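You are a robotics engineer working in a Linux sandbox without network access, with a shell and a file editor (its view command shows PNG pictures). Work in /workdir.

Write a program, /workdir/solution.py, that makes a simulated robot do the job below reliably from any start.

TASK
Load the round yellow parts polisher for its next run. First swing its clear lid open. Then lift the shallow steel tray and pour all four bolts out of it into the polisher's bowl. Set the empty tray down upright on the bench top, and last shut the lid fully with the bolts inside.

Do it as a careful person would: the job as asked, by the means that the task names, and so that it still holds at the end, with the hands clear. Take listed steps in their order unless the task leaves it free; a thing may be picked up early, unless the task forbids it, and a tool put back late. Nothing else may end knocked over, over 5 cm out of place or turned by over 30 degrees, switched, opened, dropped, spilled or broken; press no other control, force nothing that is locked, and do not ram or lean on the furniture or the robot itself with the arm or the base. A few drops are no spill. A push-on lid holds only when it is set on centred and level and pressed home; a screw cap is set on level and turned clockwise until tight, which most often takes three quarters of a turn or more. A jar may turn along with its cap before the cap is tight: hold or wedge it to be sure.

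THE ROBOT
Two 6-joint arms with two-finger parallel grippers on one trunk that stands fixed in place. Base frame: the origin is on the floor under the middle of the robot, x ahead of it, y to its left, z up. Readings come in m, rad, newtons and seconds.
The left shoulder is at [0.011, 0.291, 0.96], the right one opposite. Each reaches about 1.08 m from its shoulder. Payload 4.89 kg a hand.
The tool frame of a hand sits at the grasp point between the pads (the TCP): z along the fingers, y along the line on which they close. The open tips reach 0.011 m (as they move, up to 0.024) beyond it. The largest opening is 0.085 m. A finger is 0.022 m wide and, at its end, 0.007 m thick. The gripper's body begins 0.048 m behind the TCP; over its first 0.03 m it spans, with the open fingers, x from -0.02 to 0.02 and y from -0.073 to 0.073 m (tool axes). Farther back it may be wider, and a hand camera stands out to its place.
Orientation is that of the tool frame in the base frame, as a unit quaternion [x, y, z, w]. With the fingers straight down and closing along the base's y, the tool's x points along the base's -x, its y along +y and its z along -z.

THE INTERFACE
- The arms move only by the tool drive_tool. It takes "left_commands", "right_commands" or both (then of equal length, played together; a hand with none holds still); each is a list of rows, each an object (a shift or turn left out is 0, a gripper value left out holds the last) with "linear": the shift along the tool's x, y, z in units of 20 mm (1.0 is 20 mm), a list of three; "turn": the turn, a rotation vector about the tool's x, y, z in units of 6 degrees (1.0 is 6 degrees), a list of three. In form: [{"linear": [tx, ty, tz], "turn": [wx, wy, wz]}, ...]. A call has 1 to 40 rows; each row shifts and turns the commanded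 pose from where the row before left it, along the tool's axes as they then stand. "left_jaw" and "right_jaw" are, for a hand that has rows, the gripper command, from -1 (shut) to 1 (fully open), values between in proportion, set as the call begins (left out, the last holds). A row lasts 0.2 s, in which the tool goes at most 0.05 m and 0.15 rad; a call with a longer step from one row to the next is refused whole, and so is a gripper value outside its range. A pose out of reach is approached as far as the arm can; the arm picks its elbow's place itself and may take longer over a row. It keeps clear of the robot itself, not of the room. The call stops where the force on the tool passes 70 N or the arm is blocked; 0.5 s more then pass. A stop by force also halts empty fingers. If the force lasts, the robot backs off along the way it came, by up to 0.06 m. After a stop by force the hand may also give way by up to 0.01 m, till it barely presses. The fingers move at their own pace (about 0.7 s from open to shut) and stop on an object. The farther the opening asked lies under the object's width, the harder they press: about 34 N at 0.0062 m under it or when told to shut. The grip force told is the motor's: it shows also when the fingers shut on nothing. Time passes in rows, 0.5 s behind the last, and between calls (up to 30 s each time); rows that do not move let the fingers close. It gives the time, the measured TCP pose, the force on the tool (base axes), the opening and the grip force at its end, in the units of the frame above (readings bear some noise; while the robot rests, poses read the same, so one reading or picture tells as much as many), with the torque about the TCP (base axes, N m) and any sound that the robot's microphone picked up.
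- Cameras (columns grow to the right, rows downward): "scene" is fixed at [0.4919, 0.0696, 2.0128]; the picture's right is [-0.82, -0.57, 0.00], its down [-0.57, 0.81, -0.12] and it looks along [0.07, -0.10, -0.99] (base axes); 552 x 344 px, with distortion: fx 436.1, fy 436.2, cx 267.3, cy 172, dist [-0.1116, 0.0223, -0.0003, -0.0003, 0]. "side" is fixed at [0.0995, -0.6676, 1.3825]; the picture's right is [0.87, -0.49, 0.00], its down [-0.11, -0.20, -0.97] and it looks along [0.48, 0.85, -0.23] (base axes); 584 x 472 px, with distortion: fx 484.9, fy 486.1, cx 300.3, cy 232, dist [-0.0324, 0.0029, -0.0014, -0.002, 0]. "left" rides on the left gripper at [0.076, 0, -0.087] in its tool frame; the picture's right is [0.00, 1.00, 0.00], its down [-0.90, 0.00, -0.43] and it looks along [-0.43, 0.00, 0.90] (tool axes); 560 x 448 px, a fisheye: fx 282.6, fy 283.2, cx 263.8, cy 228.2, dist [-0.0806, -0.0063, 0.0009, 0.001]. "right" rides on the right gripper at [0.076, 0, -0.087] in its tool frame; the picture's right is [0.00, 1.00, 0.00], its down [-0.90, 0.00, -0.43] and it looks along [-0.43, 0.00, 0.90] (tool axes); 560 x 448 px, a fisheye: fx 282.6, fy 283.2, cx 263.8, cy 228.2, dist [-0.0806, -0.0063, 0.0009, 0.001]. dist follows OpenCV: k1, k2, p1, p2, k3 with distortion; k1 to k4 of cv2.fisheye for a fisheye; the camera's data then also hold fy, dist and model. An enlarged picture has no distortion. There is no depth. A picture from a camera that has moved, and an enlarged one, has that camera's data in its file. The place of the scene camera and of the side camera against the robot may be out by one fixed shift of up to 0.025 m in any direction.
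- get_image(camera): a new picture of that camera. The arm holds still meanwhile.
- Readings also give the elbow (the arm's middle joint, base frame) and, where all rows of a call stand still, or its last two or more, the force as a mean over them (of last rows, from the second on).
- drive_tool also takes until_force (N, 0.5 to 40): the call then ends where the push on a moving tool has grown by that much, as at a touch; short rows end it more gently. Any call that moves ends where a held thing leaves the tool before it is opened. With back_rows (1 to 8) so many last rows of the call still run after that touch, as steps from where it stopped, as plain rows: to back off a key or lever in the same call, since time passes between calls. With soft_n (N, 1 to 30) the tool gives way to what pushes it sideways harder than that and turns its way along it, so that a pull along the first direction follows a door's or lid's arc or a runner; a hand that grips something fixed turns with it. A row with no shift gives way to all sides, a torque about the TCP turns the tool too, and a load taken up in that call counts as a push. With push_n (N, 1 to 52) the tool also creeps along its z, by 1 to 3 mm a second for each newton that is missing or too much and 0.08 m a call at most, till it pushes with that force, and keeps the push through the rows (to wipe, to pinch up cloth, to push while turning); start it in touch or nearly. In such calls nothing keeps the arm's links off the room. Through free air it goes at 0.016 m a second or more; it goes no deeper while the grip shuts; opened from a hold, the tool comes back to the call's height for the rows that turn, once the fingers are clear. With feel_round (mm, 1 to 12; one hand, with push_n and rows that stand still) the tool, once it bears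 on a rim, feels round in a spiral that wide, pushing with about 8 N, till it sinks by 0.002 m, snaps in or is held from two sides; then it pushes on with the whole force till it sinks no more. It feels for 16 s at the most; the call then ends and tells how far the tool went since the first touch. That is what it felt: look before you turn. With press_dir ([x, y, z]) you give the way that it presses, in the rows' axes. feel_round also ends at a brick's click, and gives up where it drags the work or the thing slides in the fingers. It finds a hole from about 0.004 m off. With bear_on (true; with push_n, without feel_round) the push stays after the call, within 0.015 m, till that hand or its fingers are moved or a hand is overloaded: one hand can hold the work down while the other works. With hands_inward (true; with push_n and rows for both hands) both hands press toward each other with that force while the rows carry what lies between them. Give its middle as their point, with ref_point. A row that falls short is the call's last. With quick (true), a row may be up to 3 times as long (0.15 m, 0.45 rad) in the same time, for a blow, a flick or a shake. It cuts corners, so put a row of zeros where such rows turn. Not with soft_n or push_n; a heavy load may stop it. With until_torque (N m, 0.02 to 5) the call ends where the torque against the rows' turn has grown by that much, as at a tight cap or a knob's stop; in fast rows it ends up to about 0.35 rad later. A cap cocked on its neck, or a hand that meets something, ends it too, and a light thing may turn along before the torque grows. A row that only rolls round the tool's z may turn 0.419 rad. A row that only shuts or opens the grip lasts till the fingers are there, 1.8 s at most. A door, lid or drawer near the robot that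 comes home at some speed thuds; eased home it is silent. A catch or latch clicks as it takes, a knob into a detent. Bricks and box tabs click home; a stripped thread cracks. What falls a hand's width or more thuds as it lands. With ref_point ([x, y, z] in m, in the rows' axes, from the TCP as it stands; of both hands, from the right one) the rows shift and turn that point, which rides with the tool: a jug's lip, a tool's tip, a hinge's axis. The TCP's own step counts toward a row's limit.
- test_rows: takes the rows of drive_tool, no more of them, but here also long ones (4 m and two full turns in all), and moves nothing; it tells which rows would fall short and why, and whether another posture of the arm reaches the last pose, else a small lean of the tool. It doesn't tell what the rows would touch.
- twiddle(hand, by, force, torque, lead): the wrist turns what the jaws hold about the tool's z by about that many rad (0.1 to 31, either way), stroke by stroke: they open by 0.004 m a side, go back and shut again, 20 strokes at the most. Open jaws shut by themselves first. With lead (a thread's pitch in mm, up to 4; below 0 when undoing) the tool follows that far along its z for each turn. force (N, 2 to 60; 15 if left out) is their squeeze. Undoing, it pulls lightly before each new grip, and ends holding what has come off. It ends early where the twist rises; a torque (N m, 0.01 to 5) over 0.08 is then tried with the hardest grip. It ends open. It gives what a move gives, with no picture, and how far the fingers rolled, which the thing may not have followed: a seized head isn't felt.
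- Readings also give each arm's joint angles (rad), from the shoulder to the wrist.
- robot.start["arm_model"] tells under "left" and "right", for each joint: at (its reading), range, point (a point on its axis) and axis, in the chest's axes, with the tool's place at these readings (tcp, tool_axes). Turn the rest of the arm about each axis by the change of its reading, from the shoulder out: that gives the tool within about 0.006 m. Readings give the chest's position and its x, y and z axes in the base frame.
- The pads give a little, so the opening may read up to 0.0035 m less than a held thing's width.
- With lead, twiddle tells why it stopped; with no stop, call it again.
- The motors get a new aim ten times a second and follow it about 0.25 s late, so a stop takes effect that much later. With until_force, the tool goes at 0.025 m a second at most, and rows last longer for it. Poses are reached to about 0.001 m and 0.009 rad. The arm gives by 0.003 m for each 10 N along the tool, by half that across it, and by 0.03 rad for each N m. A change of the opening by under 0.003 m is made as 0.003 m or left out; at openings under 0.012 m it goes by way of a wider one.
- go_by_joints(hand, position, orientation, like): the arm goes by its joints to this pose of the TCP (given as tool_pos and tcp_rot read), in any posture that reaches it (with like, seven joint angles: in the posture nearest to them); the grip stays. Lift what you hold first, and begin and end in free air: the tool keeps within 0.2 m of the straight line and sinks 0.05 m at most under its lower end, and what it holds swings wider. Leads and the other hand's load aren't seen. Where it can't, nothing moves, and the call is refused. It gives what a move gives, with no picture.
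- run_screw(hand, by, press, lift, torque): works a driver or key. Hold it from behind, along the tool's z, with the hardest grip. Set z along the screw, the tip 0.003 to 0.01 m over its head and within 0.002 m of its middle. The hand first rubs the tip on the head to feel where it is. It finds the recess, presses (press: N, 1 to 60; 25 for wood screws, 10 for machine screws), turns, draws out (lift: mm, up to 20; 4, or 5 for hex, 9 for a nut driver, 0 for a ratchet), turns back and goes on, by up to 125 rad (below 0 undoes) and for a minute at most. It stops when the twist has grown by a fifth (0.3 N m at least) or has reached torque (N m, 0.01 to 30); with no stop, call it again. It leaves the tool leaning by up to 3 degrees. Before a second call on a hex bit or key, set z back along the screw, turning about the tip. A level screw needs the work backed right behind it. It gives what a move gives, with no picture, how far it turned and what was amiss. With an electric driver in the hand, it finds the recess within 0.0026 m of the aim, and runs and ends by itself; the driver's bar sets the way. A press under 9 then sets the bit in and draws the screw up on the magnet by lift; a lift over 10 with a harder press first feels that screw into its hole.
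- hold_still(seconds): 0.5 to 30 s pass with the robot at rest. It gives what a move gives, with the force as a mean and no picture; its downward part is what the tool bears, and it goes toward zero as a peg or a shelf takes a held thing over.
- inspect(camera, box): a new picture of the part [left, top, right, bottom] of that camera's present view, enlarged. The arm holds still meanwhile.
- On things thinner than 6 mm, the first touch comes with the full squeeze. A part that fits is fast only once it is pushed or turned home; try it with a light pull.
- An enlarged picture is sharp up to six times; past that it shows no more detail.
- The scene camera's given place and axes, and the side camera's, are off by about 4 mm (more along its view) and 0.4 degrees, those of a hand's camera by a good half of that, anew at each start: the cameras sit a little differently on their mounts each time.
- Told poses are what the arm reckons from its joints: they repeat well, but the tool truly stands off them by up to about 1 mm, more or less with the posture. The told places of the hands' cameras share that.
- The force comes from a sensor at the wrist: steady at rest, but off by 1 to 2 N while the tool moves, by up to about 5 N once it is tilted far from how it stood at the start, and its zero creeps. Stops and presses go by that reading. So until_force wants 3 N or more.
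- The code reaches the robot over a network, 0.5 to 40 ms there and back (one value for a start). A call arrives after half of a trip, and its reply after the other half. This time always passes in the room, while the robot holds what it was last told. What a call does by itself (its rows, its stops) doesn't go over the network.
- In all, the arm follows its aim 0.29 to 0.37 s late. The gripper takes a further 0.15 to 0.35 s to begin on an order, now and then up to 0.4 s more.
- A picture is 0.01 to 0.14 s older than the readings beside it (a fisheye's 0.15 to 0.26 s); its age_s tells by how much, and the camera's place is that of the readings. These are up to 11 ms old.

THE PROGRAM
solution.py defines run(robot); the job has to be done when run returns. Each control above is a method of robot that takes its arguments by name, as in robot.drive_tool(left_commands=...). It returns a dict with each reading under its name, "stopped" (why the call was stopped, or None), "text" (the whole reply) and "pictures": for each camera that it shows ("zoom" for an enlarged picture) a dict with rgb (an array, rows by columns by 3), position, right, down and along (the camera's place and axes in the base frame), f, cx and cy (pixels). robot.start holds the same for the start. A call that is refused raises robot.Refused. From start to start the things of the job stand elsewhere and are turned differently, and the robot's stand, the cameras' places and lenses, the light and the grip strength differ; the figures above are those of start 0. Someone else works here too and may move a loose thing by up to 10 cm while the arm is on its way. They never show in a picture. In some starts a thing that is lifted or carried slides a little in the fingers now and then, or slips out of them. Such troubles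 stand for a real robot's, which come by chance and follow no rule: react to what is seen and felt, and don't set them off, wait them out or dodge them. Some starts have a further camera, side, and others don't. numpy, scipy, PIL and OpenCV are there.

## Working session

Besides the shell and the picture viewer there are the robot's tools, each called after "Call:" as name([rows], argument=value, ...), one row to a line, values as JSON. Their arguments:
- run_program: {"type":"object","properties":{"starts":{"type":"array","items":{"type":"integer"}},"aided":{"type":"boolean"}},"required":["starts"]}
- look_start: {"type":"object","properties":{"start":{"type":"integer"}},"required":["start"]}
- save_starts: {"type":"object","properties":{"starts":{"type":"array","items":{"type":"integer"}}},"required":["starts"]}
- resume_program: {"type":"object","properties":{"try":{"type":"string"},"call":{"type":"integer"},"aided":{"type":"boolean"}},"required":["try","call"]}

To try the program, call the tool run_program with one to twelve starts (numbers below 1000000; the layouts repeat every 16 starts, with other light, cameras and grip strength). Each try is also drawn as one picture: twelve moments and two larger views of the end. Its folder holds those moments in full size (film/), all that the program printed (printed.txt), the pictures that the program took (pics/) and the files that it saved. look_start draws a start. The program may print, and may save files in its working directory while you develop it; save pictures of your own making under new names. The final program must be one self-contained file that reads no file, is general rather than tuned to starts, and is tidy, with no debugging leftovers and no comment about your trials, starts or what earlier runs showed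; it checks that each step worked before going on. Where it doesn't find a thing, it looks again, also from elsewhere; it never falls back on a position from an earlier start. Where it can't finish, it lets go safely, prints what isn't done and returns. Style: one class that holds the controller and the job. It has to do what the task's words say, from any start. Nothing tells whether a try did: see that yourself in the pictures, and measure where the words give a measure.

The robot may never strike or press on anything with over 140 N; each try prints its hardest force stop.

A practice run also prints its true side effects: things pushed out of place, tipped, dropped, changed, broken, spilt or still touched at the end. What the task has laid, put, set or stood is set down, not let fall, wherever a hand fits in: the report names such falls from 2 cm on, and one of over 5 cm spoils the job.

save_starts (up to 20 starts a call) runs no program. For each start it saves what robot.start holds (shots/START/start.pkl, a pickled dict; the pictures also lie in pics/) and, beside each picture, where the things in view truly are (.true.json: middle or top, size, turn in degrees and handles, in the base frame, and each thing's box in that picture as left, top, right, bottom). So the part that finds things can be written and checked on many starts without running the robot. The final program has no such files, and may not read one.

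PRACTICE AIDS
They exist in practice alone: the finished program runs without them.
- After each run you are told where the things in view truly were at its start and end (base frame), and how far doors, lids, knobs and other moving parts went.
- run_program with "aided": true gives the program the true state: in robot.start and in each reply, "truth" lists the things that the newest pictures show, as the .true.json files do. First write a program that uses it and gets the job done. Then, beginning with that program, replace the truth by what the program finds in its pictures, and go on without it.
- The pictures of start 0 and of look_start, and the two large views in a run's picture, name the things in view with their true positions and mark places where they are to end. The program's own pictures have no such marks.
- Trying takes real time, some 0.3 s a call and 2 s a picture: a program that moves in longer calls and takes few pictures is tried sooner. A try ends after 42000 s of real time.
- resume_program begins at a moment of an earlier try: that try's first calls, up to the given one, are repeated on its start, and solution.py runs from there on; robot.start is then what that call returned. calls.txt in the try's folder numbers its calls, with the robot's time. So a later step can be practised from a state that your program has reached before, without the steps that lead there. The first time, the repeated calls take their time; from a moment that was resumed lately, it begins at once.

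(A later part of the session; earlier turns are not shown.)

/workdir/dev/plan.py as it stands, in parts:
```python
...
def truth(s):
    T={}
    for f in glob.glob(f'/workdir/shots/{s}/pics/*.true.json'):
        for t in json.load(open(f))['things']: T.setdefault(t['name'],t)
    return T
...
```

View /workdir/pics/m.png

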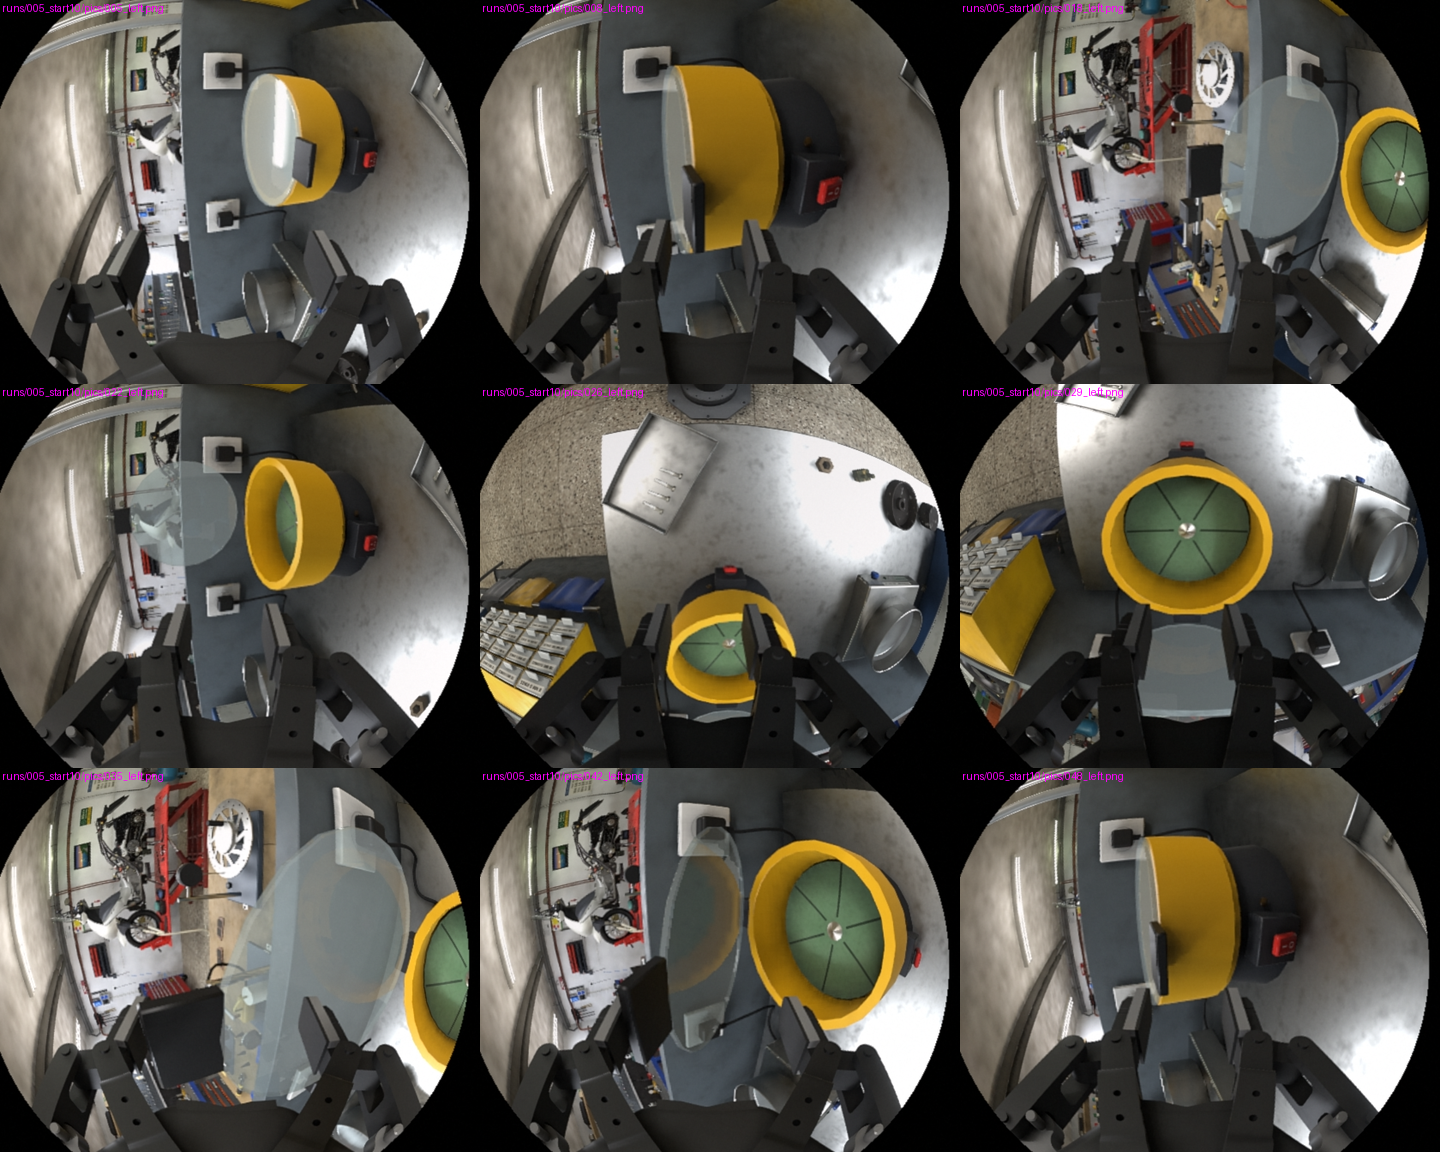

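```bash
cd /workdir && cat > dev/a_head.py <<'EOF'
"""Load the parts polisher: open its lid, pour in the bolts, set the tray down, shut the lid."""
import itertools

import cv2
import numpy as np
from scipy.optimize import least_squares
from scipy.spatial.transform import Rotation

AHEAD, LEFT, UP = np.eye(3)
HANDS = ("left", "right")

# The arm (m): upper arm, forearm, sideways offset of the wrist, wrist link, wrist centre to TCP.
UPPER_ARM, FOREARM, WRIST_SIDE, WRIST_LINK, HAND_LENGTH = 0.425, 0.392, 0.134, 0.1, 0.242
TOOL_AT_ZERO = np.array([[-1.0, 0, 0], [0, 0, 1], [0, 1, 0]])
FULL_OPENING = 0.085
# Balls (x, y, z, radius in the tool frame) round the knuckles, the gripper's body and the camera.
HAND_BALLS = np.array([[0, 0.04, -0.06, 0.025], [0, -0.04, -0.06, 0.025], [0, 0, -0.11, 0.045],
                       [0, 0, -0.17, 0.045], [0.08, 0, -0.097, 0.03]])
ARM_RADIUS = 0.065

# The polisher, from the middle of its rim, with x from the lid's tab to the hinge.
BOWL_OUTER, BOWL_INNER, BOWL_WALL, BOWL_DEPTH, RIM_HEIGHT = 0.102, 0.09, 0.066, 0.063, 0.147
HINGE = np.array([0.11, 0, 0.005])
SWITCH = np.array([-0.121, 0, -0.118])
TAB_END, TAB_LENGTH, TAB_WIDTH, TAB_UNDER, TAB_OVER = 0.244, 0.036, 0.05, -0.005, 0.002
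LID_OPEN = 93.0

# The tray: half its length and width, and the height of its rim.
TRAY_HALF, TRAY_HEIGHT = (0.089, 0.064), 0.025
WALL_GAP = 0.022
POUR_TILT = 125.0


class PolisherJob:
    """The controller and the job. A pose is (position, 3x3 axes) in the base frame."""

    def __init__(self, robot):
        self.robot = robot
        self.state = robot.start
        self.aim = {hand: self.measured(hand) for hand in HANDS}
        model = robot.start["arm_model"]["right"]
        self.shoulder = np.add(model["point"][0], robot.start["chest position"])
        self.limits = np.delete(np.array(model["range"]), 2, axis=0)
        self.polisher = None
        self.holder = None
        self.to_do = ["open the lid", "pour the bolts into the bowl", "set the tray down", "shut the lid"]

    # ------------------------------------------------------------------ geometry

    @staticmethod
    def turn(axis, degrees):
        """Rotation matrices about an axis, one for each angle given."""
        return Rotation.from_rotvec(np.multiply.outer(np.radians(degrees), axis)).as_matrix()

    @staticmethod
    def axes(z, x):
        """Axes with the given z, and x as near as can be to the given one."""
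        z = z / np.linalg.norm(z)
        x = x - z * (x @ z)
        x = x / np.linalg.norm(x)
        return np.column_stack([x, np.cross(z, x), z])

    @staticmethod
    def heading(axes):
        return np.degrees(np.arctan2(axes[1, 0], axes[0, 0]))

    @staticmethod
    def shifted(pose, by):
        return pose[0] + by, pose[1]

    @staticmethod
    def between(start, end, count):
        """Poses on the straight way from start (left out) to end."""
        swing = Rotation.from_matrix(start[1].T @ end[1]).as_rotvec()
        return [(start[0] + t * (end[0] - start[0]), start[1] @ Rotation.from_rotvec(t * swing).as_matrix())
                for t in np.linspace(0, 1, count + 1)[1:]]

    @staticmethod
    def tip_reach(opening):
        """How far the fingertips reach beyond the TCP."""
        return 0.024 - 0.013 * (opening / FULL_OPENING) ** 2

    def at_polisher(self, points):
        centre, axes = self.polisher
        return centre + np.asarray(points) @ axes.T

    @property
    def bench_height(self):
        return self.polisher[0][2] - RIM_HEIGHT

    # ------------------------------------------------------------------ kinematics and clearance

    @staticmethod
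    def mirror(hand):
        return np.array([1.0, 1.0 if hand == "right" else -1.0, 1.0])

    def solve_arm(self, hand, path):
        """Joint angles (elbow up) for each pose, and points along the forearm and the wrist."""
        mirror = self.mirror(hand)
        axes = np.array([pose[1] for pose in path]) * np.outer(mirror, mirror)
        wrist = np.array([pose[0] for pose in path]) * mirror - HAND_LENGTH * axes[:, :, 2] - self.shoulder
        spread = np.maximum(np.hypot(wrist[:, 0], wrist[:, 1]), WRIST_SIDE)
        pan = np.arctan2(wrist[:, 1], wrist[:, 0]) - np.arcsin(WRIST_SIDE / spread)
        plane = self.turn(UP, np.degrees(pan))
        rest = plane.transpose(0, 2, 1) @ axes @ TOOL_AT_ZERO.T
        pitch = np.arctan2(-rest[:, 0, 1], -rest[:, 2, 1])
        bend = np.arccos(np.clip(rest[:, 1, 1], -1, 1))
        roll = np.arctan2(-rest[:, 1, 0], rest[:, 1, 2])
        out = np.sqrt(spread ** 2 - WRIST_SIDE ** 2) - WRIST_LINK * np.cos(pitch)
        high = wrist[:, 2] + WRIST_LINK * np.sin(pitch)
        elbow = np.arccos(np.clip((out ** 2 + high ** 2 - UPPER_ARM ** 2 - FOREARM ** 2)
                                  / (2 * UPPER_ARM * FOREARM), -1, 1))
        lift = np.arctan2(out, high) - np.arctan2(FOREARM * np.sin(elbow), UPPER_ARM + FOREARM * np.cos(elbow))
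        lowest = self.limits[3].mean() - np.pi
        nod = (lift + elbow - pitch - lowest) % (2 * np.pi) + lowest
        joint = UPPER_ARM * np.column_stack([np.sin(lift), 0 * lift, np.cos(lift)])
        end = np.column_stack([out, 0 * out, high])
        links = np.stack([(joint + end) / 2, (joint + 3 * end) / 4, end, end + WRIST_SIDE * LEFT], axis=1)
        links = np.concatenate([links @ plane.transpose(0, 2, 1), wrist[:, None]], axis=1)
        return np.column_stack([pan, lift, elbow, nod, bend, roll]), (links + self.shoulder) * mirror

    def pose_of(self, hand, joints):
        pan, lift, elbow, nod, bend, roll = joints
        mirror, pitch, plane = self.mirror(hand), lift + elbow - nod, self.turn(UP, np.degrees(pan))
        axes = plane @ Rotation.from_euler("YXY", [pitch, -bend, roll]).as_matrix() @ TOOL_AT_ZERO
        wrist = [UPPER_ARM * np.sin(lift) + FOREARM * np.sin(lift + elbow) + WRIST_LINK * np.cos(pitch), WRIST_SIDE,
                 UPPER_ARM * np.cos(lift) + FOREARM * np.cos(lift + elbow) - WRIST_LINK * np.sin(pitch)]
        return (self.shoulder + plane @ wrist + HAND_LENGTH * axes[:, 2]) * mirror, axes * np.outer(mirror, mirror)

    def room_distance(self, points):
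        """Distance to the bench, the polisher with its lid up, and the zones beside and behind it."""
        if self.polisher is None:
            return np.full(points.shape[:-1], np.inf)
        x, y, z = np.moveaxis((points - self.polisher[0]) @ self.polisher[1], -1, 0)
        radius = np.hypot(x, y)
        solids = [(z + RIM_HEIGHT,), (radius - 0.105, z), (radius - 0.125, z + 0.09),
                  (0.105 - x, abs(y) - 0.11, z - 0.245), (0.15 - x, z - 0.16),
                  (-0.13 - x, 0.2 - y, z - 0.03), (-0.04 - x, y + 0.26, z - 0.16)]
        return np.min([np.linalg.norm(np.maximum(faces, 0), axis=0) + np.minimum(np.max(faces, axis=0), 0)
                       for faces in solids], axis=0)

    def ease(self, hand, path):
        """How much room a path leaves: 1 is plenty, below 0 it can't be driven."""
        joints, links = self.solve_arm(hand, path)
        if len(path) > 1 and np.abs(np.diff(joints, axis=0)).max() > 1.2:
            return -1.0
        spare = np.minimum(joints - self.limits[:, 0], self.limits[:, 1] - joints)
        spare[:, 2] -= 0.2
        spare[:, 4] = np.minimum(joints[:, 4], np.pi - joints[:, 4]) - 0.25
        balls = np.array([position + HAND_BALLS[:, :3] @ axes.T for position, axes in path])
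        return min(1.0, (spare.min() - 0.05) / 0.3,
                   ((self.room_distance(balls) - HAND_BALLS[:, 3]).min() - 0.005) / 0.02,
                   (self.room_distance(links).min() - ARM_RADIUS - 0.015) / 0.03)

    # ------------------------------------------------------------------ motion

    def measured(self, hand):
        return (np.array(self.state[f"{hand}_tool_pos"], float),
                Rotation.from_quat(self.state[f"{hand}_tcp_rot"]).as_matrix())

    def drive(self, hand, path, speed=0.15, opening=None, **options):
        """Drive through the poses. Returns why the hand stopped early, or None."""
        rows, pose = [], self.aim[hand]
        for goal in path:
            swing = Rotation.from_matrix(pose[1].T @ goal[1]).as_rotvec()
            count = max(np.linalg.norm(goal[0] - pose[0]) / (0.2 * speed),
                        np.linalg.norm(swing) / np.clip(0.7 * speed, 0.03, 0.14))
            count = max(1, int(np.ceil(count)))
            for step in self.between(pose, goal, count):
                rows.append({"linear": (pose[1].T @ (step[0] - pose[0]) / 0.02).tolist(),
                             "turn": (np.degrees(swing) / count / 6).tolist()})
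                pose = step
        if opening is not None:
            options[f"{hand}_jaw"] = float(2 * opening / FULL_OPENING - 1)
        for first in range(0, len(rows), 40):
            self.state = self.robot.drive_tool(**{f"{hand}_commands": rows[first:first + 40]}, **options)
            self.trace(hand)
            if self.state["stopped"]:
                self.aim[hand] = self.measured(hand)
                return self.state["stopped"]
        self.aim[hand] = pose
        return None

    def move(self, hand, path, **options):
        """Drive through free air, where nothing should stop the hand."""
        stopped = self.drive(hand, path, **options)
        if stopped:
            raise RuntimeError(f"the {hand} hand was stopped on its way: {stopped}")

    def step_aside(self, hand, by, **options):
        self.move(hand, [self.shifted(self.aim[hand], by)], **options)

    def set_opening(self, hand, opening):
        self.drive(hand, [self.aim[hand]] * 6, opening=opening)
        return self.state[f"{hand}_opening"]

    def settle(self, hand):
        """Let the arm come to rest, and give the force on its tool."""
        self.state = self.robot.hold_still(seconds=0.5)
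        return np.array(self.state.get(f"{hand}_mean force", self.state[f"{hand}_force"]))

    def swing(self, hand, start, end):
        """Poses along the way on which the joints turn evenly."""
        first, last = self.solve_arm(hand, [start, end])[0]
        count = int(np.abs(last - first).max() / 0.07) + 1
        return [self.pose_of(hand, first + t * (last - first)) for t in np.linspace(0, 1, count + 1)[1:-1]] + [end]

    def parked(self, hand):
        return np.array([0.3, -0.45, 1.35]) * self.mirror(hand), self.axes(-UP, -AHEAD)

    def travel(self, hand, goal, opening=None):
        """Take an empty hand to a pose in free air, with the other arm out of the way."""
        other = HANDS[hand == "left"]
        if goal is not None and np.linalg.norm(self.aim[other][0] - self.parked(other)[0]) > 0.02:
            self.travel(other, None)
        start, goal = self.aim[hand], goal or self.parked(hand)
        routes = [self.swing(hand, start, goal)]
        for by in ([0, 0, 0.08], [-0.08, 0, 0.08], [-0.15, 0, 0.15]):
            leave, arrive = self.shifted(start, by), self.shifted(goal, by)
            routes.append(self.between(start, leave, 4) + self.swing(hand, leave, arrive) + self.between(arrive, goal, 4))
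        routes.append(self.swing(hand, start, self.parked(hand)) + self.swing(hand, self.parked(hand), goal))
        wanted = min(self.ease(hand, [start]), self.ease(hand, [goal])) - 0.05
        lowest = min(start[0][2], goal[0][2]) - 0.03
        for route in routes:
            tips = np.array([position + 0.01 * axes[:, 2] for position, axes in route])
            room = self.room_distance(tips)
            if self.ease(hand, route) >= wanted and tips[:, 2].min() > lowest \
                    and room.min() >= min(0.04, room[0], room[-1]):
                return self.move(hand, route, speed=0.22, opening=opening)
        raise RuntimeError(f"no clear way for the {hand} hand")

EOF
cat > dev/c_job.py <<'EOF'
    # ------------------------------------------------------------------ the lid

    def fork(self, lid_angle, pitch, opening, finger, camera):
        """Pose with the tab between the open fingers, touching the lower (-1) or the upper (+1) one."""
        lid, hand = self.turn(LEFT, lid_angle), self.turn(LEFT, pitch)
        if finger < 0:
            tip = lid @ [0.018 - TAB_END, 0, TAB_UNDER]
        else:
            tip = lid @ [-TAB_END, 0, TAB_OVER] + 0.017 * (hand if lid_angle > pitch else lid) @ AHEAD
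        position = HINGE + tip - hand @ [self.tip_reach(opening), 0, finger * opening / 2]
        return self.at_polisher(position), self.polisher[1] @ self.axes(hand @ AHEAD, camera * LEFT)

    def front_view(self, camera):
        """Pose from which the hand's camera sees the whole polisher, its lid up or down."""
        return (self.at_polisher([-0.26, 0, 0.11]),
                self.polisher[1] @ self.axes(self.turn(LEFT, 15.0) @ AHEAD, camera * LEFT))

    def choose_lid_hand(self):
        """The hand, its camera's side and the steepest pitch with which it reaches the raised tab."""
        options = []
        for hand, pitch in itertools.product(HANDS, (40.0, 35.0, 30.0, 25.0)):
            camera = -1 if hand == "left" else 1
            top = self.shifted(self.fork(LID_OPEN + 4, pitch, 0.08, 1, camera), 0.025 * UP)
            elbow = self.solve_arm(hand, [top])[0][0, 2]
            options.append((elbow > 0.3, pitch if elbow > 0.3 else -pitch, elbow, hand, camera, pitch))
        return max(options)[3:]

    def open_lid(self):
        """Lift the tab on one finger; the other finger keeps the lid from running ahead."""
        for _ in range(3):
            hand, camera, _ = self.choose_lid_hand()
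            angle = self.study_polisher(hand, camera)
            if angle > LID_OPEN - 10:
                return
            start = self.fork(angle - 4, 15.0, 0.04, -1, camera)
            self.move(hand, [self.shifted(start, -0.05 * self.polisher[1][:, 0])], opening=0.04)
            if not self.drive(hand, [start], speed=0.05, until_force=8):
                self.drive(hand, [self.fork(a, np.interp(a, [0, 40], [15, 25]), 0.04, -1, camera)
                                  for a in np.linspace(angle - 4, LID_OPEN, 38)[1:]], until_force=15)
            self.step_aside(hand, -0.07 * self.aim[hand][1][:, 2])
        if self.study_polisher(hand, camera) < LID_OPEN - 10:
            raise RuntimeError("the lid doesn't stay open")

    def shut_lid(self):
        """Hook the upper finger over the tab, ease the lid down and press it home."""
        for attempt in range(4):
            hand, camera, pitch = self.choose_lid_hand()
            angle = self.study_polisher(hand, camera)
            if angle < 2 and attempt:
                return
            if attempt == 3:
                raise RuntimeError("the lid doesn't shut")
            self.lower_lid(hand, camera, pitch, angle)

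    def lower_lid(self, hand, camera, steepest, angle):
        def pose(lid_angle, opening):
            return self.fork(lid_angle, np.interp(lid_angle, [0, 50], [15, steepest]), opening, 1, camera)

        opening = 0.08 if angle > 50 else 0.04
        hooked = pose(angle + 3, opening)
        outward = self.polisher[1] @ self.turn(LEFT, angle) @ -AHEAD
        above = self.shifted(hooked, 0.022 * outward)
        before = self.shifted(above, -0.09 * self.polisher[1][:, 0])
        self.move(hand, [before], opening=opening)
        stopped = self.drive(hand, [above], until_force=8) or self.drive(hand, [hooked], speed=0.03, until_force=8)
        if not stopped and angle > 50:
            stopped = self.drive(hand, [pose(a, 0.08) for a in np.linspace(angle, 50, 18)], until_force=15)
        if not stopped:
            stopped = self.drive(hand, [pose(a, 0.04) for a in np.linspace(min(angle, 47), 3, 18)],
                                 opening=0.04, until_force=15)
        if not stopped:
            self.drive(hand, [self.shifted(pose(0, 0.04), -0.01 * UP)], speed=0.01, until_force=8)
            self.debug("pressed", self.aim[hand][0] - pose(0, 0.04)[0])
        self.step_aside(hand, 0.012 * UP, speed=0.05)
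        self.step_aside(hand, -0.07 * self.aim[hand][1][:, 2])

    # ------------------------------------------------------------------ planning the grip and the pour

    def tray_outline(self, half):
        """Points along the rim and the foot of the tray, from the middle of its rim."""
        corners = np.array([[1, 1], [-1, 1], [-1, -1], [1, -1], [1, 1]]) * half
        rim = np.vstack([np.linspace(a, b, 18, endpoint=False) for a, b in zip(corners, corners[1:])])
        return np.vstack([np.column_stack([rim, np.full(len(rim), z)]) for z in (0, -TRAY_HEIGHT)])

    @staticmethod
    def tool_path(plan, tray_path):
        position, axes = plan["grip"]
        return [(centre + frame @ position, frame @ axes) for centre, frame in tray_path]

    def pour_path(self, plan, tilts):
        """Tray poses that tip it over a far corner, kept as low over the bowl as its rim allows."""
        lip = np.array([plan["half"][0], plan["side"] * plan["half"][1], 0])
        skew = plan["side"] * plan["skew"]
        way = plan["side"] * np.interp(tilts, [0, POUR_TILT], plan["ways"])
        frames = self.turn(UP, way) @ self.turn(LEFT, tilts) @ self.turn(UP, -skew)
        lips = -0.025 * self.turn(UP, way)[:, :, 0]
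        body = (self.tray_outline(plan["half"]) - lip) @ frames.transpose(0, 2, 1)
        lips[:, 0] = np.minimum(lips[:, 0], 0.075 - body[:, :, 0].max(axis=1))
        body = body + lips[:, None]
        inside = BOWL_INNER - 0.022 - np.hypot(body[:, :, 0], body[:, :, 1])
        floor = np.clip(0.022 - 1.5 * inside, -0.025, 0.022)
        lips[:, 2] = (floor - body[:, :, 2]).max(axis=1)
        off_centre = np.hypot(lips[:, 0], lips[:, 1]) - np.interp(tilts, [40, 85], [0.075, 0.045])
        path = [(self.at_polisher(at - frame @ lip), self.polisher[1] @ frame) for at, frame in zip(lips, frames)]
        return path, off_centre.max() < 0

    def carry_path(self, start, end, spin):
        """Level way of the tray: up, across while it spins by so many degrees, and down."""
        height = max(self.polisher[0][2] + TRAY_HEIGHT + 0.03, start[0][2], end[0][2])
        leave, arrive = (np.append(pose[0][:2], height) for pose in (start, end))
        across = [(leave + t * (arrive - leave), self.turn(UP, t * spin) @ start[1]) for t in np.linspace(0, 1, 13)]
        return self.between(start, across[0], 4) + across[1:] + [end]

    def best_carry(self, plan, start, end):
        spin = (self.heading(end[1]) - self.heading(start[1]) + 180) % 360 - 180
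        paths = [self.carry_path(start, end, turn) for turn in (spin, spin - np.copysign(360, spin))]
        return max(((self.ease(plan["hand"], self.tool_path(plan, [start] + path)), -k, path)
                    for k, path in enumerate(paths)), key=lambda option: option[:2])[::2]

    def plan_tray(self, tray, failed):
        """The best way to take the tray by a wall and pour it.

        In a plan the tray's x runs along the gripped wall, the way that the fingers lean,
        and side tells whether the tray lies to their left (+1) or right (-1).
        """
        best, tilts = None, np.linspace(0, POUR_TILT, 11)
        for hand, quarter, side, lean in itertools.product(HANDS, range(4), (1, -1), (40.0, 25.0)):
            half = TRAY_HALF[::-1] if quarter % 2 else TRAY_HALF
            start = tray[0], tray[1] @ self.turn(UP, 90.0 * quarter)
            slant = self.turn(LEFT, -lean)
            height = 0.023 * np.cos(np.radians(lean)) + 0.011 * np.sin(np.radians(lean)) - 0.018
            grip = np.array([-0.015 * np.sin(np.radians(lean)), -side * half[1], height]), self.axes(slant @ -UP, AHEAD)
            plan = {"hand": hand, "quarter": quarter, "side": side, "half": half, "grip": grip}
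            taking = self.ease(hand, self.tool_path(plan, [start, self.shifted(start, 0.08 * UP)]))
            if taking <= 0:
                continue
            spot = start[0] + start[1] @ grip[0]
            merit = 0.5 * (quarter % 2 == 0) + 0.005 * lean - self.crowding(start, plan) \
                - 2 * sum(np.linalg.norm(spot - other) < 0.04 for other in failed)
            for skew, first, last in itertools.product((45.0, 30.0, 60.0), (45.0, 60.0, 75.0, 90.0), (120.0, 135.0, 150.0)):
                option = dict(plan, skew=skew, ways=(first, last))
                score = merit - 0.01 * abs(skew - 45)
                if best and score + taking <= best["score"]:
                    continue
                pour, centred = self.pour_path(option, tilts)
                room = min(taking, self.ease(hand, self.tool_path(plan, pour))) if centred else -1
                if room > 0 and (not best or score + room > best["score"]):
                    room = min(room, self.best_carry(plan, start, pour[0])[0])
                    if room > 0 and (not best or score + room > best["score"]):
                        best = dict(option, score=score + room, room=room)
        if best is None:
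            raise RuntimeError("no way to take the tray and pour it")
        return best

    # ------------------------------------------------------------------ the tray

    def take_tray(self):
        """Grip the tray by a wall and raise it a little. Returns the plan and where the tray stood."""
        failed = []
        for _ in range(8):
            tray = self.survey()
            plan = self.plan_tray(tray, failed)
            self.debug("plan", {k: v for k, v in plan.items() if k != "grip"})
            hand = plan["hand"]
            stand = tray[0], tray[1] @ self.turn(UP, 90.0 * plan["quarter"])
            self.travel(hand, self.shifted(self.tool_path(plan, [stand])[0], 0.1 * UP), opening=WALL_GAP)
            stand = self.line_up(plan, stand)
            if stand is None:
                continue
            if self.pinch(plan, stand):
                return plan, stand
            failed.append(self.tool_path(plan, [stand])[0][0])
            self.let_go(hand)
        raise RuntimeError("the tray can't be gripped")

    def line_up(self, plan, stand):
        """Come down over the wall, looking again at each stop. None if the tray is no longer there."""
        hand = plan["hand"]
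        for height in (0.06, 0.03, 0.03, 0.03):
            seen = self.sight_tray(hand, stand, plan["half"])
            if seen is None:
                break
            error, stand = np.linalg.norm(seen[0] - stand[0]), seen
            over = self.shifted(self.tool_path(plan, [stand])[0], height * UP)
            if error < 0.005 and self.aim[hand][0][2] < over[0][2] + 0.005:
                return stand
            if self.ease(hand, [over]) < 0:
                break
            self.move(hand, [over], speed=0.1)
        self.step_aside(hand, 0.07 * UP)
        return None

    def pinch(self, plan, stand):
        hand, grip = plan["hand"], self.tool_path(plan, [stand])[0]
        self.drive(hand, [self.shifted(grip, 0.025 * UP), grip], speed=0.05, until_force=5)
        if self.aim[hand][0][2] > grip[0][2] + 0.005:
            return False
        self.step_aside(hand, (grip[0][2] + 0.001 - self.aim[hand][0][2]) * UP) if False else None
        empty = self.settle(hand)
        if not 0.0012 < self.set_opening(hand, 0) < 0.0055:
            return False
        self.holder = hand
        if self.drive(hand, [self.shifted(self.aim[hand], 0.012 * UP)], speed=0.03):
            return False
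        weight = (empty - self.settle(hand))[2]
        self.debug("weight", weight)
        return weight > 1.2 and self.holds(hand)

    def holds(self, hand):
        return self.state[f"{hand}_opening"] > 0.0012

    def let_go(self, hand):
        self.set_opening(hand, WALL_GAP)
        self.holder = None
        self.step_aside(hand, 0.03 * UP, speed=0.05)
        self.step_aside(hand, 0.07 * UP)

    def carry(self, plan, tray_path, speed):
        """Move the held tray. False if it is no longer in the hand."""
        hand = plan["hand"]
        stopped = self.drive(hand, self.tool_path(plan, tray_path), speed=speed)
        if stopped and self.holds(hand):
            raise RuntimeError(f"the tray was stopped on its way: {stopped}")
        return self.holds(hand)

    def held_tray(self, plan):
        position, axes = self.aim[plan["hand"]]
        frame = axes @ plan["grip"][1].T
        return position - frame @ plan["grip"][0], frame

    def pour(self, plan):
        hand = plan["hand"]
        self.snap(hand, "lifted", plan)
        path = self.pour_path(plan, np.linspace(0, POUR_TILT, 51))[0]
        if not self.carry(plan, self.best_carry(plan, self.held_tray(plan), path[0])[1], 0.1):
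            return False
        self.snap(hand, "over", plan)
        if not self.carry(plan, path[:35], 0.08):
            return False
        self.snap(hand, "tipped", plan)
        if not self.carry(plan, path[35:], 0.05):
            return False
        self.snap(hand, "poured", plan)
        if not self.carry(plan, path[::-2], 0.13):
            return False
        self.snap(hand, "level", plan)
        return True

    def set_down(self, plan, stand):
        hand = plan["hand"]
        if not self.carry(plan, self.best_carry(plan, self.held_tray(plan), self.shifted(stand, 0.02 * UP))[1], 0.12):
            return False
        self.snap(hand, "back", plan)
        self.drive(hand, self.tool_path(plan, [self.shifted(stand, -0.012 * UP)]), speed=0.012, until_force=4)
        self.debug("touch", self.held_tray(plan)[0] - stand[0])
        self.let_go(hand)
        return True

    # ------------------------------------------------------------------ the job

    def run(self):
        self.find_polisher()
        self.open_lid()
        for _ in range(3):
            plan, stand = self.take_tray()
            if self.pour(plan) and self.set_down(plan, stand):
                break
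            self.debug("LOST", self.state["text"])
            self.snap("scene", "lost", plan)
            self.let_go(plan["hand"])
        self.survey()
        hand = self.survey_hand
        self.travel(hand, (self.at_polisher([-0.03, 0, 0.19]), self.axes(np.array([0.1, 0, -1]), -AHEAD)))
        self.snap(hand, "bowl")
        self.shut_lid()
        self.travel(self.choose_lid_hand()[0], None)


def run(robot):
    PolisherJob(robot).run()
EOF
cat > dev/b_aided.py <<'EOF'
    # ---- practice stubs
    log=[]
    def debug(self,*a):
        np.set_printoptions(precision=4,suppress=True,linewidth=200)
        self.log.append(' '.join(str(x) for x in (self.state['clock'],)+a)); open('log.txt','w').write('\n'.join(self.log)+'\n')
    def trace(self,hand):
        s=self.state
        extra=[l for l in s['text'].split('\n') if not l.startswith(('left','right','chest','clock'))]
        self.debug('   ',hand,s[hand+'_tool_pos'],'F',s[hand+'_force'],'M',s[hand+'_moment'],'op',s[hand+'_opening'],extra or '')
    known={}; nsnap=0
    def learn(self,r):
        tr=r['truth']; tr=tr if isinstance(tr,list) else tr['things']
        for t in tr: self.known[t['name']]=t
        return tr
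    def snap(self,cam,name,plan=None):
        import pickle
        self.settle('left')
        r=self.robot.get_image(camera=cam); p=r['pictures'][cam]; p['truth']=self.learn(r); p['known']=dict(self.known)
        p['polisher']=self.polisher; p['plan']=plan; p['opening']=r.get(cam+'_opening')
        if plan:
            p['held']=self.held_tray(plan); t=self.known['steel parts tray']
            self.debug(name,'tray off',np.array(t['centre'])-(p['held'][0]-0.0125*p['held'][1][:,2]),'tilt',t['tilt'],round(np.degrees(np.arccos(min(1,p['held'][1][2,2]))),1))
        self.nsnap+=1; pickle.dump(p,open(f'{self.nsnap:02d}_{name}.pkl','wb'))
    def true_polisher(self):
        self.polisher=np.array(self.known['polisher lid']['pivot'])-HINGE,np.eye(3)
    def find_polisher(self):
        self.learn(self.robot.start); self.true_polisher()
    def study_polisher(self,hand,camera):
        self.travel(hand,self.front_view(camera),opening=0.085); self.snap(hand,'front'); self.true_polisher()
        return self.known['polisher lid']['now']
    def true_tray(self):
        t=self.known['steel parts tray']; return np.array([*t['centre'][:2],0.925]),self.turn(UP,t['yaw'])
    def survey(self):
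        hand=min(HANDS,key=lambda h:np.linalg.norm(self.aim[h][0]-self.polisher[0])); self.survey_hand=hand
        self.travel(hand,(self.at_polisher([-0.24,-0.04,0.2]),self.axes(-UP,-AHEAD)),opening=0.085); self.snap(hand,'survey')
        return self.true_tray()
    def crowding(self,start,plan): return 0
    def sight_tray(self,hand,stand,half):
        self.snap(hand,'sight'); t=self.true_tray()
        R=max([t[1]@self.turn(UP,90.*k) for k in range(4)],key=lambda R:R[:,0]@stand[1][:,0])
        self.debug('sight',t[0]-stand[0],self.heading(R)-self.heading(stand[1]))
        return (t[0],R) if np.linalg.norm(t[0]-stand[0])<0.03 and abs(R[:,0]@stand[1][:,1])<0.15 else None

EOF
cat dev/a_head.py dev/b_aided.py dev/c_job.py > solution.py
cat > dev/t.py <<'EOF'
import sys,pickle,time; sys.path[:0]=['/workdir','/workdir/dev']
from solution import *
from plan import truth
np.set_printoptions(precision=3,suppress=True,linewidth=200)
class R: pass
for s in range(16):
    r=R(); r.start=pickle.load(open(f'/workdir/shots/{s}/start.pkl','rb')); j=PolisherJob(r); j.known=truth(s); j.true_polisher()
    t0=time.time()
    try: p=j.plan_tray(j.true_tray(),[])
    except RuntimeError as e: print(s,e); continue
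    path=j.pour_path(p,np.array([0,45,90,105,125.]))[0]; lip=np.array([p['half'][0],p['side']*p['half'][1],0])
    print(s,j.choose_lid_hand(),round(time.time()-t0,1),[p[k] for k in('hand','quarter','side','skew','ways')],p['grip'][1][0,2].round(2),round(p['room'],2),*[c+F@lip-j.polisher[0] for c,F in path[1:4]])
EOF
python3 dev/t.py
```

```text
0 ('left', -1, 40.0) 0.2 ['right', 2, -1, 45.0, (45.0, 135.0)] 0.64 1.0 [-0.005  0.024  0.02 ] [-0.019  0.024 -0.007] [-0.003  0.022 -0.022]
1 ('left', -1, 40.0) 0.2 ['right', 2, -1, 45.0, (45.0, 120.0)] 0.64 0.93 [-0.008  0.024  0.02 ] [-0.018  0.025 -0.003] [-0.011  0.024 -0.016]
2 ('left', -1, 40.0) 0.1 ['left', 2, 1, 45.0, (45.0, 150.0)] 0.64 1.0 [-0.007 -0.025  0.02 ] [-0.016 -0.022 -0.013] [ 0.009 -0.018 -0.021]
3 ('left', -1, 40.0) 0.2 ['right', 2, -1, 60.0, (60.0, 120.0)] 0.64 1.0 [-0.004  0.025  0.023] [ 0.006  0.024 -0.005] [ 0.009  0.023 -0.013]
4 ('left', -1, 40.0) 0.2 ['right', 2, -1, 45.0, (45.0, 135.0)] 0.64 1.0 [-0.005  0.024  0.02 ] [-0.019  0.024 -0.007] [-0.003  0.022 -0.022]
5 ('right', 1, 40.0) 0.1 ['left', 0, 1, 60.0, (75.0, 150.0)] 0.64 0.81 [-0.008 -0.024  0.026] [ 0.01  -0.019 -0.005] [ 0.019 -0.017 -0.013]
6 ('left', -1, 40.0) 0.1 ['right', 0, -1, 45.0, (45.0, 120.0)] 0.64 0.93 [-0.008  0.024  0.02 ] [-0.018  0.025 -0.003] [-0.011  0.024 -0.016]
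7 ('left', -1, 40.0) 0.3 ['left', 0, -1, 45.0, (60.0, 150.0)] 0.64 0.21 [-0.019  0.025  0.025] [-0.014  0.021 -0.014] [ 0.011  0.017 -0.02 ]
8 ('left', -1, 40.0) 0.2 ['right', 2, -1, 45.0, (45.0, 135.0)] 0.64 1.0 [-0.005  0.024  0.02 ] [-0.019  0.024 -0.007] [-0.003  0.022 -0.022]
9 ('left', -1, 40.0) 0.3 ['right', 2, -1, 45.0, (45.0, 120.0)] 0.64 0.93 [-0.008  0.024  0.02 ] [-0.018  0.025 -0.003] [-0.011  0.024 -0.016]
10 ('left', -1, 30.0) 0.3 ['right', 2, -1, 60.0, (60.0, 120.0)] 0.64 1.0 [-0.004  0.025  0.023] [ 0.006  0.024 -0.005] [ 0.009  0.023 -0.013]
11 ('left', -1, 40.0) 0.1 ['left', 2, 1, 45.0, (45.0, 150.0)] 0.64 0.9 [-0.007 -0.025  0.02 ] [-0.016 -0.022 -0.013] [ 0.009 -0.018 -0.021]
12 ('left', -1, 40.0) 0.0 ['left', 0, 1, 45.0, (45.0, 150.0)] 0.64 0.97 [-0.007 -0.025  0.02 ] [-0.016 -0.022 -0.013] [ 0.009 -0.018 -0.021]
13 ('left', -1, 40.0) 0.1 ['left', 0, 1, 60.0, (75.0, 150.0)] 0.64 0.99 [-0.008 -0.024  0.026] [ 0.01  -0.019 -0.005] [ 0.019 -0.017 -0.013]
14 ('left', -1, 40.0) 0.1 ['left', 2, 1, 45.0, (45.0, 150.0)] 0.64 0.87 [-0.007 -0.025  0.02 ] [-0.016 -0.022 -0.013] [ 0.009 -0.018 -0.021]
15 ('left', -1, 40.0) 0.2 ['right', 2, -1, 60.0, (60.0, 120.0)] 0.64 1.0 [-0.004  0.025  0.023] [ 0.006  0.024 -0.005] [ 0.009  0.023 -0.013]
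```

```bash
cd /workdir && cat > dev/rand_plan.py <<'EOF'
import sys,pickle,time; sys.path[:0]=['/workdir','/workdir/dev']
from solution import *
np.set_printoptions(precision=3,suppress=True,linewidth=200)
class R: pass
r=R(); r.start=pickle.load(open(f'/workdir/shots/0/start.pkl','rb')); j=PolisherJob(r)
j.crowding=lambda *a:0
rng=np.random.default_rng(0); rooms=[]; short=0
while len(rooms)<int(sys.argv[1]):
    C=np.array([rng.choice([.72,.77,.82]),rng.choice([-.02,.03,.08]),1.047]); j.polisher=C,np.eye(3)
    T=np.array([C[0]+rng.uniform(-.31,-.05),C[1]+rng.uniform(-.19,.22),.925]); yaw=rng.uniform(0,180); F=j.turn(UP,yaw)
    o=T+j.tray_outline(TRAY_HALF)@F.T-C
    if np.hypot(o[:,0],o[:,1]).min()<0.12 or ((o[:,0]>-.12)&(o[:,1]>.23)).any(): continue
    try: p=j.plan_tray((T,F),[]); rooms.append(p['room']); short+=p['quarter']%2
    except RuntimeError as e: print(C,T-C,round(yaw)); rooms.append(-1)
print(np.percentile(rooms,[0,2,5,10,25,50]),short)
EOF
python3 dev/rand_plan.py 300
```

```text
[0.82  0.03  1.047] [-0.073 -0.172 -0.122] 148
[ 0.82  -0.02   1.047] [-0.163 -0.151 -0.122] 25
[0.77  0.03  1.047] [-0.141  0.132 -0.122] 53
[0.82  0.08  1.047] [-0.164 -0.157 -0.122] 58
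[ 0.72  -0.02   1.047] [-0.155  0.154 -0.122] 134
[-1.     0.011  0.185  0.298  0.751  0.952] 36
```

Call:
run_program(starts=[0,2,3,4,5,6], aided=true)

```text
start 0: the program ran to its end; ended at 195 s after 73 calls; force stops 0; side effects: none; picture: runs/006_start0/film.png
truly, at the start (base frame, m): polisher lid middle [0.711, 0.03, 1.049], turned to -0.0 degrees (shut 0.0, open 95.0); steel parts tray middle [0.474, -0.035, 0.912], turned 117.0 degrees; cover bolt middle [0.521, -0.078, 0.907], turned -153.0 degrees; cover bolt middle [0.511, -0.059, 0.907], turned -147.0 degrees; cover bolt middle [0.501, -0.039, 0.907], turned -153.0 degrees; cover bolt middle [0.491, -0.019, 0.907], turned -147.0 degrees; wash bench top top [0.625, 0.45, 0.9], turned -90.0 degrees
truly, at the end (base frame, m): polisher lid middle [0.711, 0.03, 1.049], turned to -0.0 degrees (shut 0.0, open 95.0); steel parts tray middle [0.476, -0.034, 0.912], turned 117.0 degrees; polisher bowl top [0.72, 0.03, 0.984], turned -90.0 degrees; cover bolt middle [0.69, -0.008, 0.991], turned -141.0 degrees; cover bolt middle [0.703, 0.003, 0.989], turned -114.0 degrees; cover bolt middle [0.696, -0.022, 0.989], turned -131.0 degrees; cover bolt middle [0.681, 0.026, 0.988], turned -102.0 degrees; wash bench top top [0.625, 0.45, 0.9], turned -90.0 degrees
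truly, parts that move: polisher lid turns from 0 (shut) to 95 (open) degrees: -0 at the start, -0 to 93.3 on the way, -0 at the end; polisher switch turns from -12 (shut) to 12 (open) degrees: -12 at the start, -12 to -12 on the way, -12 at the end; polisher disc turns from 0 (shut) to 360 (open) degrees: -0 at the start, -0 to -0 on the way, 0 at the end; ultrasonic start key slides from 0 (shut) to 4 (open) mm: -0 at the start, -0 to -0 on the way, -0 at the end; eight millimetre o-rings drawer slides from 0 (shut) to 115 (open) mm: 0 at the start, 0 to 0 on the way, 0 at the end; eighteen millimetre o-rings drawer slides from 0 (shut) to 115 (open) mm: -0 at the start, -0 to -0 on the way, -0 at the end

start 2: the program ran to its end; ended at 213 s after 82 calls; force stops 0; side effects: none; picture: runs/006_start2/film.png
truly, at the start (base frame, m): polisher lid middle [0.811, 0.08, 1.049], turned to -0.0 degrees (shut 0.0, open 95.0); steel parts tray middle [0.555, -0.077, 0.912], turned 179.0 degrees; polisher bowl top [0.82, 0.08, 0.984], turned -90.0 degrees; cover bolt middle [0.615, -0.056, 0.907], turned -91.0 degrees; cover bolt middle [0.593, -0.056, 0.907], turned -85.0 degrees; cover bolt middle [0.571, -0.055, 0.907], turned -91.0 degrees; cover bolt middle [0.549, -0.055, 0.907], turned -85.0 degrees; wash bench top top [0.725, 0.5, 0.9], turned -90.0 degrees
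truly, at the end (base frame, m): polisher lid middle [0.811, 0.08, 1.049], turned to -0.0 degrees (shut 0.0, open 95.0); steel parts tray middle [0.558, -0.076, 0.912], turned 179.0 degrees; cover bolt middle [0.82, 0.098, 0.987], turned 25.0 degrees; cover bolt middle [0.835, 0.061, 0.988], turned 54.0 degrees; cover bolt middle [0.803, 0.126, 0.988], turned -122.0 degrees; cover bolt middle [0.742, 0.061, 0.988], turned 116.0 degrees; wash bench top top [0.725, 0.5, 0.9], turned -90.0 degrees
truly, parts that move: polisher lid turns from 0 (shut) to 95 (open) degrees: -0 at the start, -0 to 95 on the way, -0 at the end; polisher switch turns from -12 (shut) to 12 (open) degrees: -12 at the start, -12 to -12 on the way, -12 at the end; polisher disc turns from 0 (shut) to 360 (open) degrees: -0 at the start, -0 to -0 on the way, -0 at the end; ultrasonic start key slides from 0 (shut) to 4 (open) mm: -0 at the start, -0 to -0 on the way, -0 at the end; eight millimetre o-rings drawer slides from 0 (shut) to 115 (open) mm: 0 at the start, 0 to 0 on the way, 0 at the end; eighteen millimetre o-rings drawer slides from 0 (shut) to 115 (open) mm: -0 at the start, -0 to -0 on the way, -0 at the end; twenty millimetre oil seals drawer slides from 0 (shut) to 115 (open) mm: 0 at the start, 0 to 0 on the way, 0 at the end; ten millimetre sump rings drawer slides from 0 (shut) to 115 (open) mm: 0 at the start, 0 to 0 on the way, 0 at the end

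start 3: the program ran to its end; ended at 190 s after 73 calls; force stops 0; side effects: none; picture: runs/006_start3/film.png
truly, at the start (base frame, m): polisher lid middle [0.761, 0.08, 1.049], turned to -0.0 degrees (shut 0.0, open 95.0); steel parts tray middle [0.479, -0.004, 0.912], turned 147.0 degrees; polisher bowl top [0.77, 0.08, 0.984], turned -90.0 degrees; cover bolt middle [0.541, -0.019, 0.907], turned -123.0 degrees; cover bolt middle [0.523, -0.006, 0.907], turned -117.0 degrees; cover bolt middle [0.504, 0.006, 0.907], turned -123.0 degrees; cover bolt middle [0.486, 0.018, 0.907], turned -117.0 degrees; wash bench top top [0.675, 0.5, 0.9], turned -90.0 degrees
truly, at the end (base frame, m): polisher lid middle [0.761, 0.08, 1.049], turned to -0.0 degrees (shut 0.0, open 95.0); steel parts tray middle [0.48, -0.004, 0.912], turned 147.0 degrees; cover bolt middle [0.817, 0.046, 0.988], turned -126.0 degrees; cover bolt middle [0.745, 0.063, 0.988], turned -120.0 degrees; cover bolt middle [0.786, 0.048, 0.987], turned -147.0 degrees; cover bolt middle [0.729, 0.12, 0.988], turned -123.0 degrees; wash bench top top [0.675, 0.5, 0.9], turned -90.0 degrees
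truly, parts that move: polisher lid turns from 0 (shut) to 95 (open) degrees: -0 at the start, -0 to 93.3 on the way, -0 at the end; polisher switch turns from -12 (shut) to 12 (open) degrees: -12 at the start, -12 to -12 on the way, -12 at the end; polisher disc turns from 0 (shut) to 360 (open) degrees: -0 at the start, -0 to -0 on the way, 0 at the end; ultrasonic start key slides from 0 (shut) to 4 (open) mm: -0 at the start, -0 to -0 on the way, -0 at the end; eight millimetre o-rings drawer slides from 0 (shut) to 115 (open) mm: 0 at the start, 0 to 0 on the way, 0 at the end; eighteen millimetre o-rings drawer slides from 0 (shut) to 115 (open) mm: -0 at the start, -0 to -0 on the way, -0 at the end

start 4: the program ran to its end; ended at 192 s after 73 calls; force stops 0; side effects: none; picture: runs/006_start4/film.png
truly, at the start (base frame, m): polisher lid middle [0.711, 0.03, 1.049], turned to -0.0 degrees (shut 0.0, open 95.0); steel parts tray middle [0.447, -0.076, 0.912], turned 155.0 degrees; polisher bowl top [0.72, 0.03, 0.984], turned -90.0 degrees; cover bolt middle [0.511, -0.081, 0.907], turned -115.0 degrees; cover bolt middle [0.49, -0.072, 0.907], turned -109.0 degrees; cover bolt middle [0.471, -0.063, 0.907], turned -115.0 degrees; cover bolt middle [0.45, -0.054, 0.907], turned -109.0 degrees; wash bench top top [0.625, 0.45, 0.9], turned -90.0 degrees
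truly, at the end (base frame, m): polisher lid middle [0.711, 0.03, 1.049], turned to -0.0 degrees (shut 0.0, open 95.0); steel parts tray middle [0.448, -0.075, 0.912], turned 155.0 degrees; polisher bowl top [0.72, 0.03, 0.984], turned -90.0 degrees; cover bolt middle [0.708, 0.013, 0.991], turned -38.0 degrees; cover bolt middle [0.663, 0.062, 0.988], turned 160.0 degrees; cover bolt middle [0.7, 0.03, 0.987], turned 76.0 degrees; cover bolt middle [0.659, -0.007, 0.988], turned -131.0 degrees; wash bench top top [0.625, 0.45, 0.9], turned -90.0 degrees
truly, parts that move: polisher lid turns from 0 (shut) to 95 (open) degrees: -0 at the start, -0 to 93.1 on the way, -0 at the end; polisher switch turns from -12 (shut) to 12 (open) degrees: -12 at the start, -12 to -12 on the way, -12 at the end; polisher disc turns from 0 (shut) to 360 (open) degrees: -0 at the start, -0 to -0 on the way, 0 at the end; ultrasonic start key slides from 0 (shut) to 4 (open) mm: -0 at the start, -0 to -0 on the way, -0 at the end; eight millimetre o-rings drawer slides from 0 (shut) to 115 (open) mm: 0 at the start, 0 to 0 on the way, 0 at the end; eighteen millimetre o-rings drawer slides from 0 (shut) to 115 (open) mm: -0 at the start, -0 to -0 on the way, -0 at the end

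start 5: the program ran to its end; ended at 191 s after 73 calls; force stops 0; side effects: none; picture: runs/006_start5/film.png
truly, at the start (base frame, m): polisher lid middle [0.711, -0.02, 1.049], turned to -0.0 degrees (shut 0.0, open 95.0); steel parts tray middle [0.477, 0.0, 0.912], turned 24.0 degrees; polisher bowl top [0.72, -0.02, 0.984], turned -90.0 degrees; cover bolt middle [0.431, -0.044, 0.907], turned 114.0 degrees; cover bolt middle [0.451, -0.035, 0.907], turned 120.0 degrees; cover bolt middle [0.471, -0.027, 0.907], turned 114.0 degrees; cover bolt middle [0.491, -0.018, 0.907], turned 120.0 degrees; wash bench top top [0.625, 0.4, 0.9], turned -90.0 degrees
truly, at the end (base frame, m): polisher lid middle [0.711, -0.02, 1.049], turned to -0.0 degrees (shut 0.0, open 95.0); steel parts tray middle [0.477, -0.002, 0.912], turned 24.0 degrees; polisher bowl top [0.72, -0.02, 0.984], turned -90.0 degrees; cover bolt middle [0.685, -0.02, 0.989], turned 108.0 degrees; cover bolt middle [0.689, -0.026, 0.993], turned -96.0 degrees; cover bolt middle [0.708, -0.078, 0.988], turned -151.0 degrees; cover bolt middle [0.711, -0.001, 0.988], turned 4.0 degrees; wash bench top top [0.625, 0.4, 0.9], turned -90.0 degrees
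truly, parts that move: polisher lid turns from 0 (shut) to 95 (open) degrees: -0 at the start, -0 to 93.3 on the way, -0 at the end; polisher switch turns from -12 (shut) to 12 (open) degrees: -12 at the start, -12 to -12 on the way, -12 at the end; polisher disc turns from 0 (shut) to 360 (open) degrees: -0 at the start, -0 to -0 on the way, -0 at the end; ultrasonic start key slides from 0 (shut) to 4 (open) mm: -0 at the start, -0 to -0 on the way, -0 at the end; eight millimetre o-rings drawer slides from 0 (shut) to 115 (open) mm: 0 at the start, 0 to 0 on the way, 0 at the end; eighteen millimetre o-rings drawer slides from 0 (shut) to 115 (open) mm: -0 at the start, -0 to -0 on the way, -0 at the end; twenty millimetre oil seals drawer slides from 0 (shut) to 115 (open) mm: 0 at the start, 0 to 0 on the way, 0 at the end

start 6: the program ran to its end; ended at 192 s after 73 calls; force stops 0; side effects: none; picture: runs/006_start6/film.png
truly, at the start (base frame, m): polisher lid middle [0.761, 0.03, 1.049], turned to -0.0 degrees (shut 0.0, open 95.0); steel parts tray middle [0.529, -0.103, 0.912], turned -25.0 degrees; polisher bowl top [0.77, 0.03, 0.984], turned -90.0 degrees; cover bolt middle [0.465, -0.097, 0.907], turned 65.0 degrees; cover bolt middle [0.485, -0.107, 0.907], turned 71.0 degrees; cover bolt middle [0.505, -0.116, 0.907], turned 65.0 degrees; cover bolt middle [0.525, -0.126, 0.907], turned 71.0 degrees; wash bench top top [0.675, 0.45, 0.9], turned -90.0 degrees
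truly, at the end (base frame, m): polisher lid middle [0.761, 0.03, 1.049], turned to -0.0 degrees (shut 0.0, open 95.0); steel parts tray middle [0.532, -0.103, 0.912], turned -25.0 degrees; polisher bowl top [0.77, 0.03, 0.984], turned -90.0 degrees; cover bolt middle [0.718, -0.029, 0.987], turned 133.0 degrees; cover bolt middle [0.731, 0.048, 0.988], turned 146.0 degrees; cover bolt middle [0.793, -0.047, 0.988], turned 2.0 degrees; cover bolt middle [0.747, -0.002, 0.987], turned 82.0 degrees; wash bench top top [0.675, 0.45, 0.9], turned -90.0 degrees
truly, parts that move: polisher lid turns from 0 (shut) to 95 (open) degrees: -0 at the start, -0 to 93.2 on the way, -0 at the end; polisher switch turns from -12 (shut) to 12 (open) degrees: -12 at the start, -12 to -12 on the way, -12 at the end; polisher disc turns from 0 (shut) to 360 (open) degrees: -0 at the start, -0 to -0 on the way, -0 at the end; ultrasonic start key slides from 0 (shut) to 4 (open) mm: -0 at the start, -0 to -0 on the way, -0 at the end; eight millimetre o-rings drawer slides from 0 (shut) to 115 (open) mm: 0 at the start, 0 to 0 on the way, 0 at the end; eighteen millimetre o-rings drawer slides from 0 (shut) to 115 (open) mm: -0 at the start, -0 to -0 on the way, -0 at the end; twenty millimetre oil seals drawer slides from 0 (shut) to 115 (open) mm: 0 at the start, 0 to 0 on the way, 0 at the end
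```

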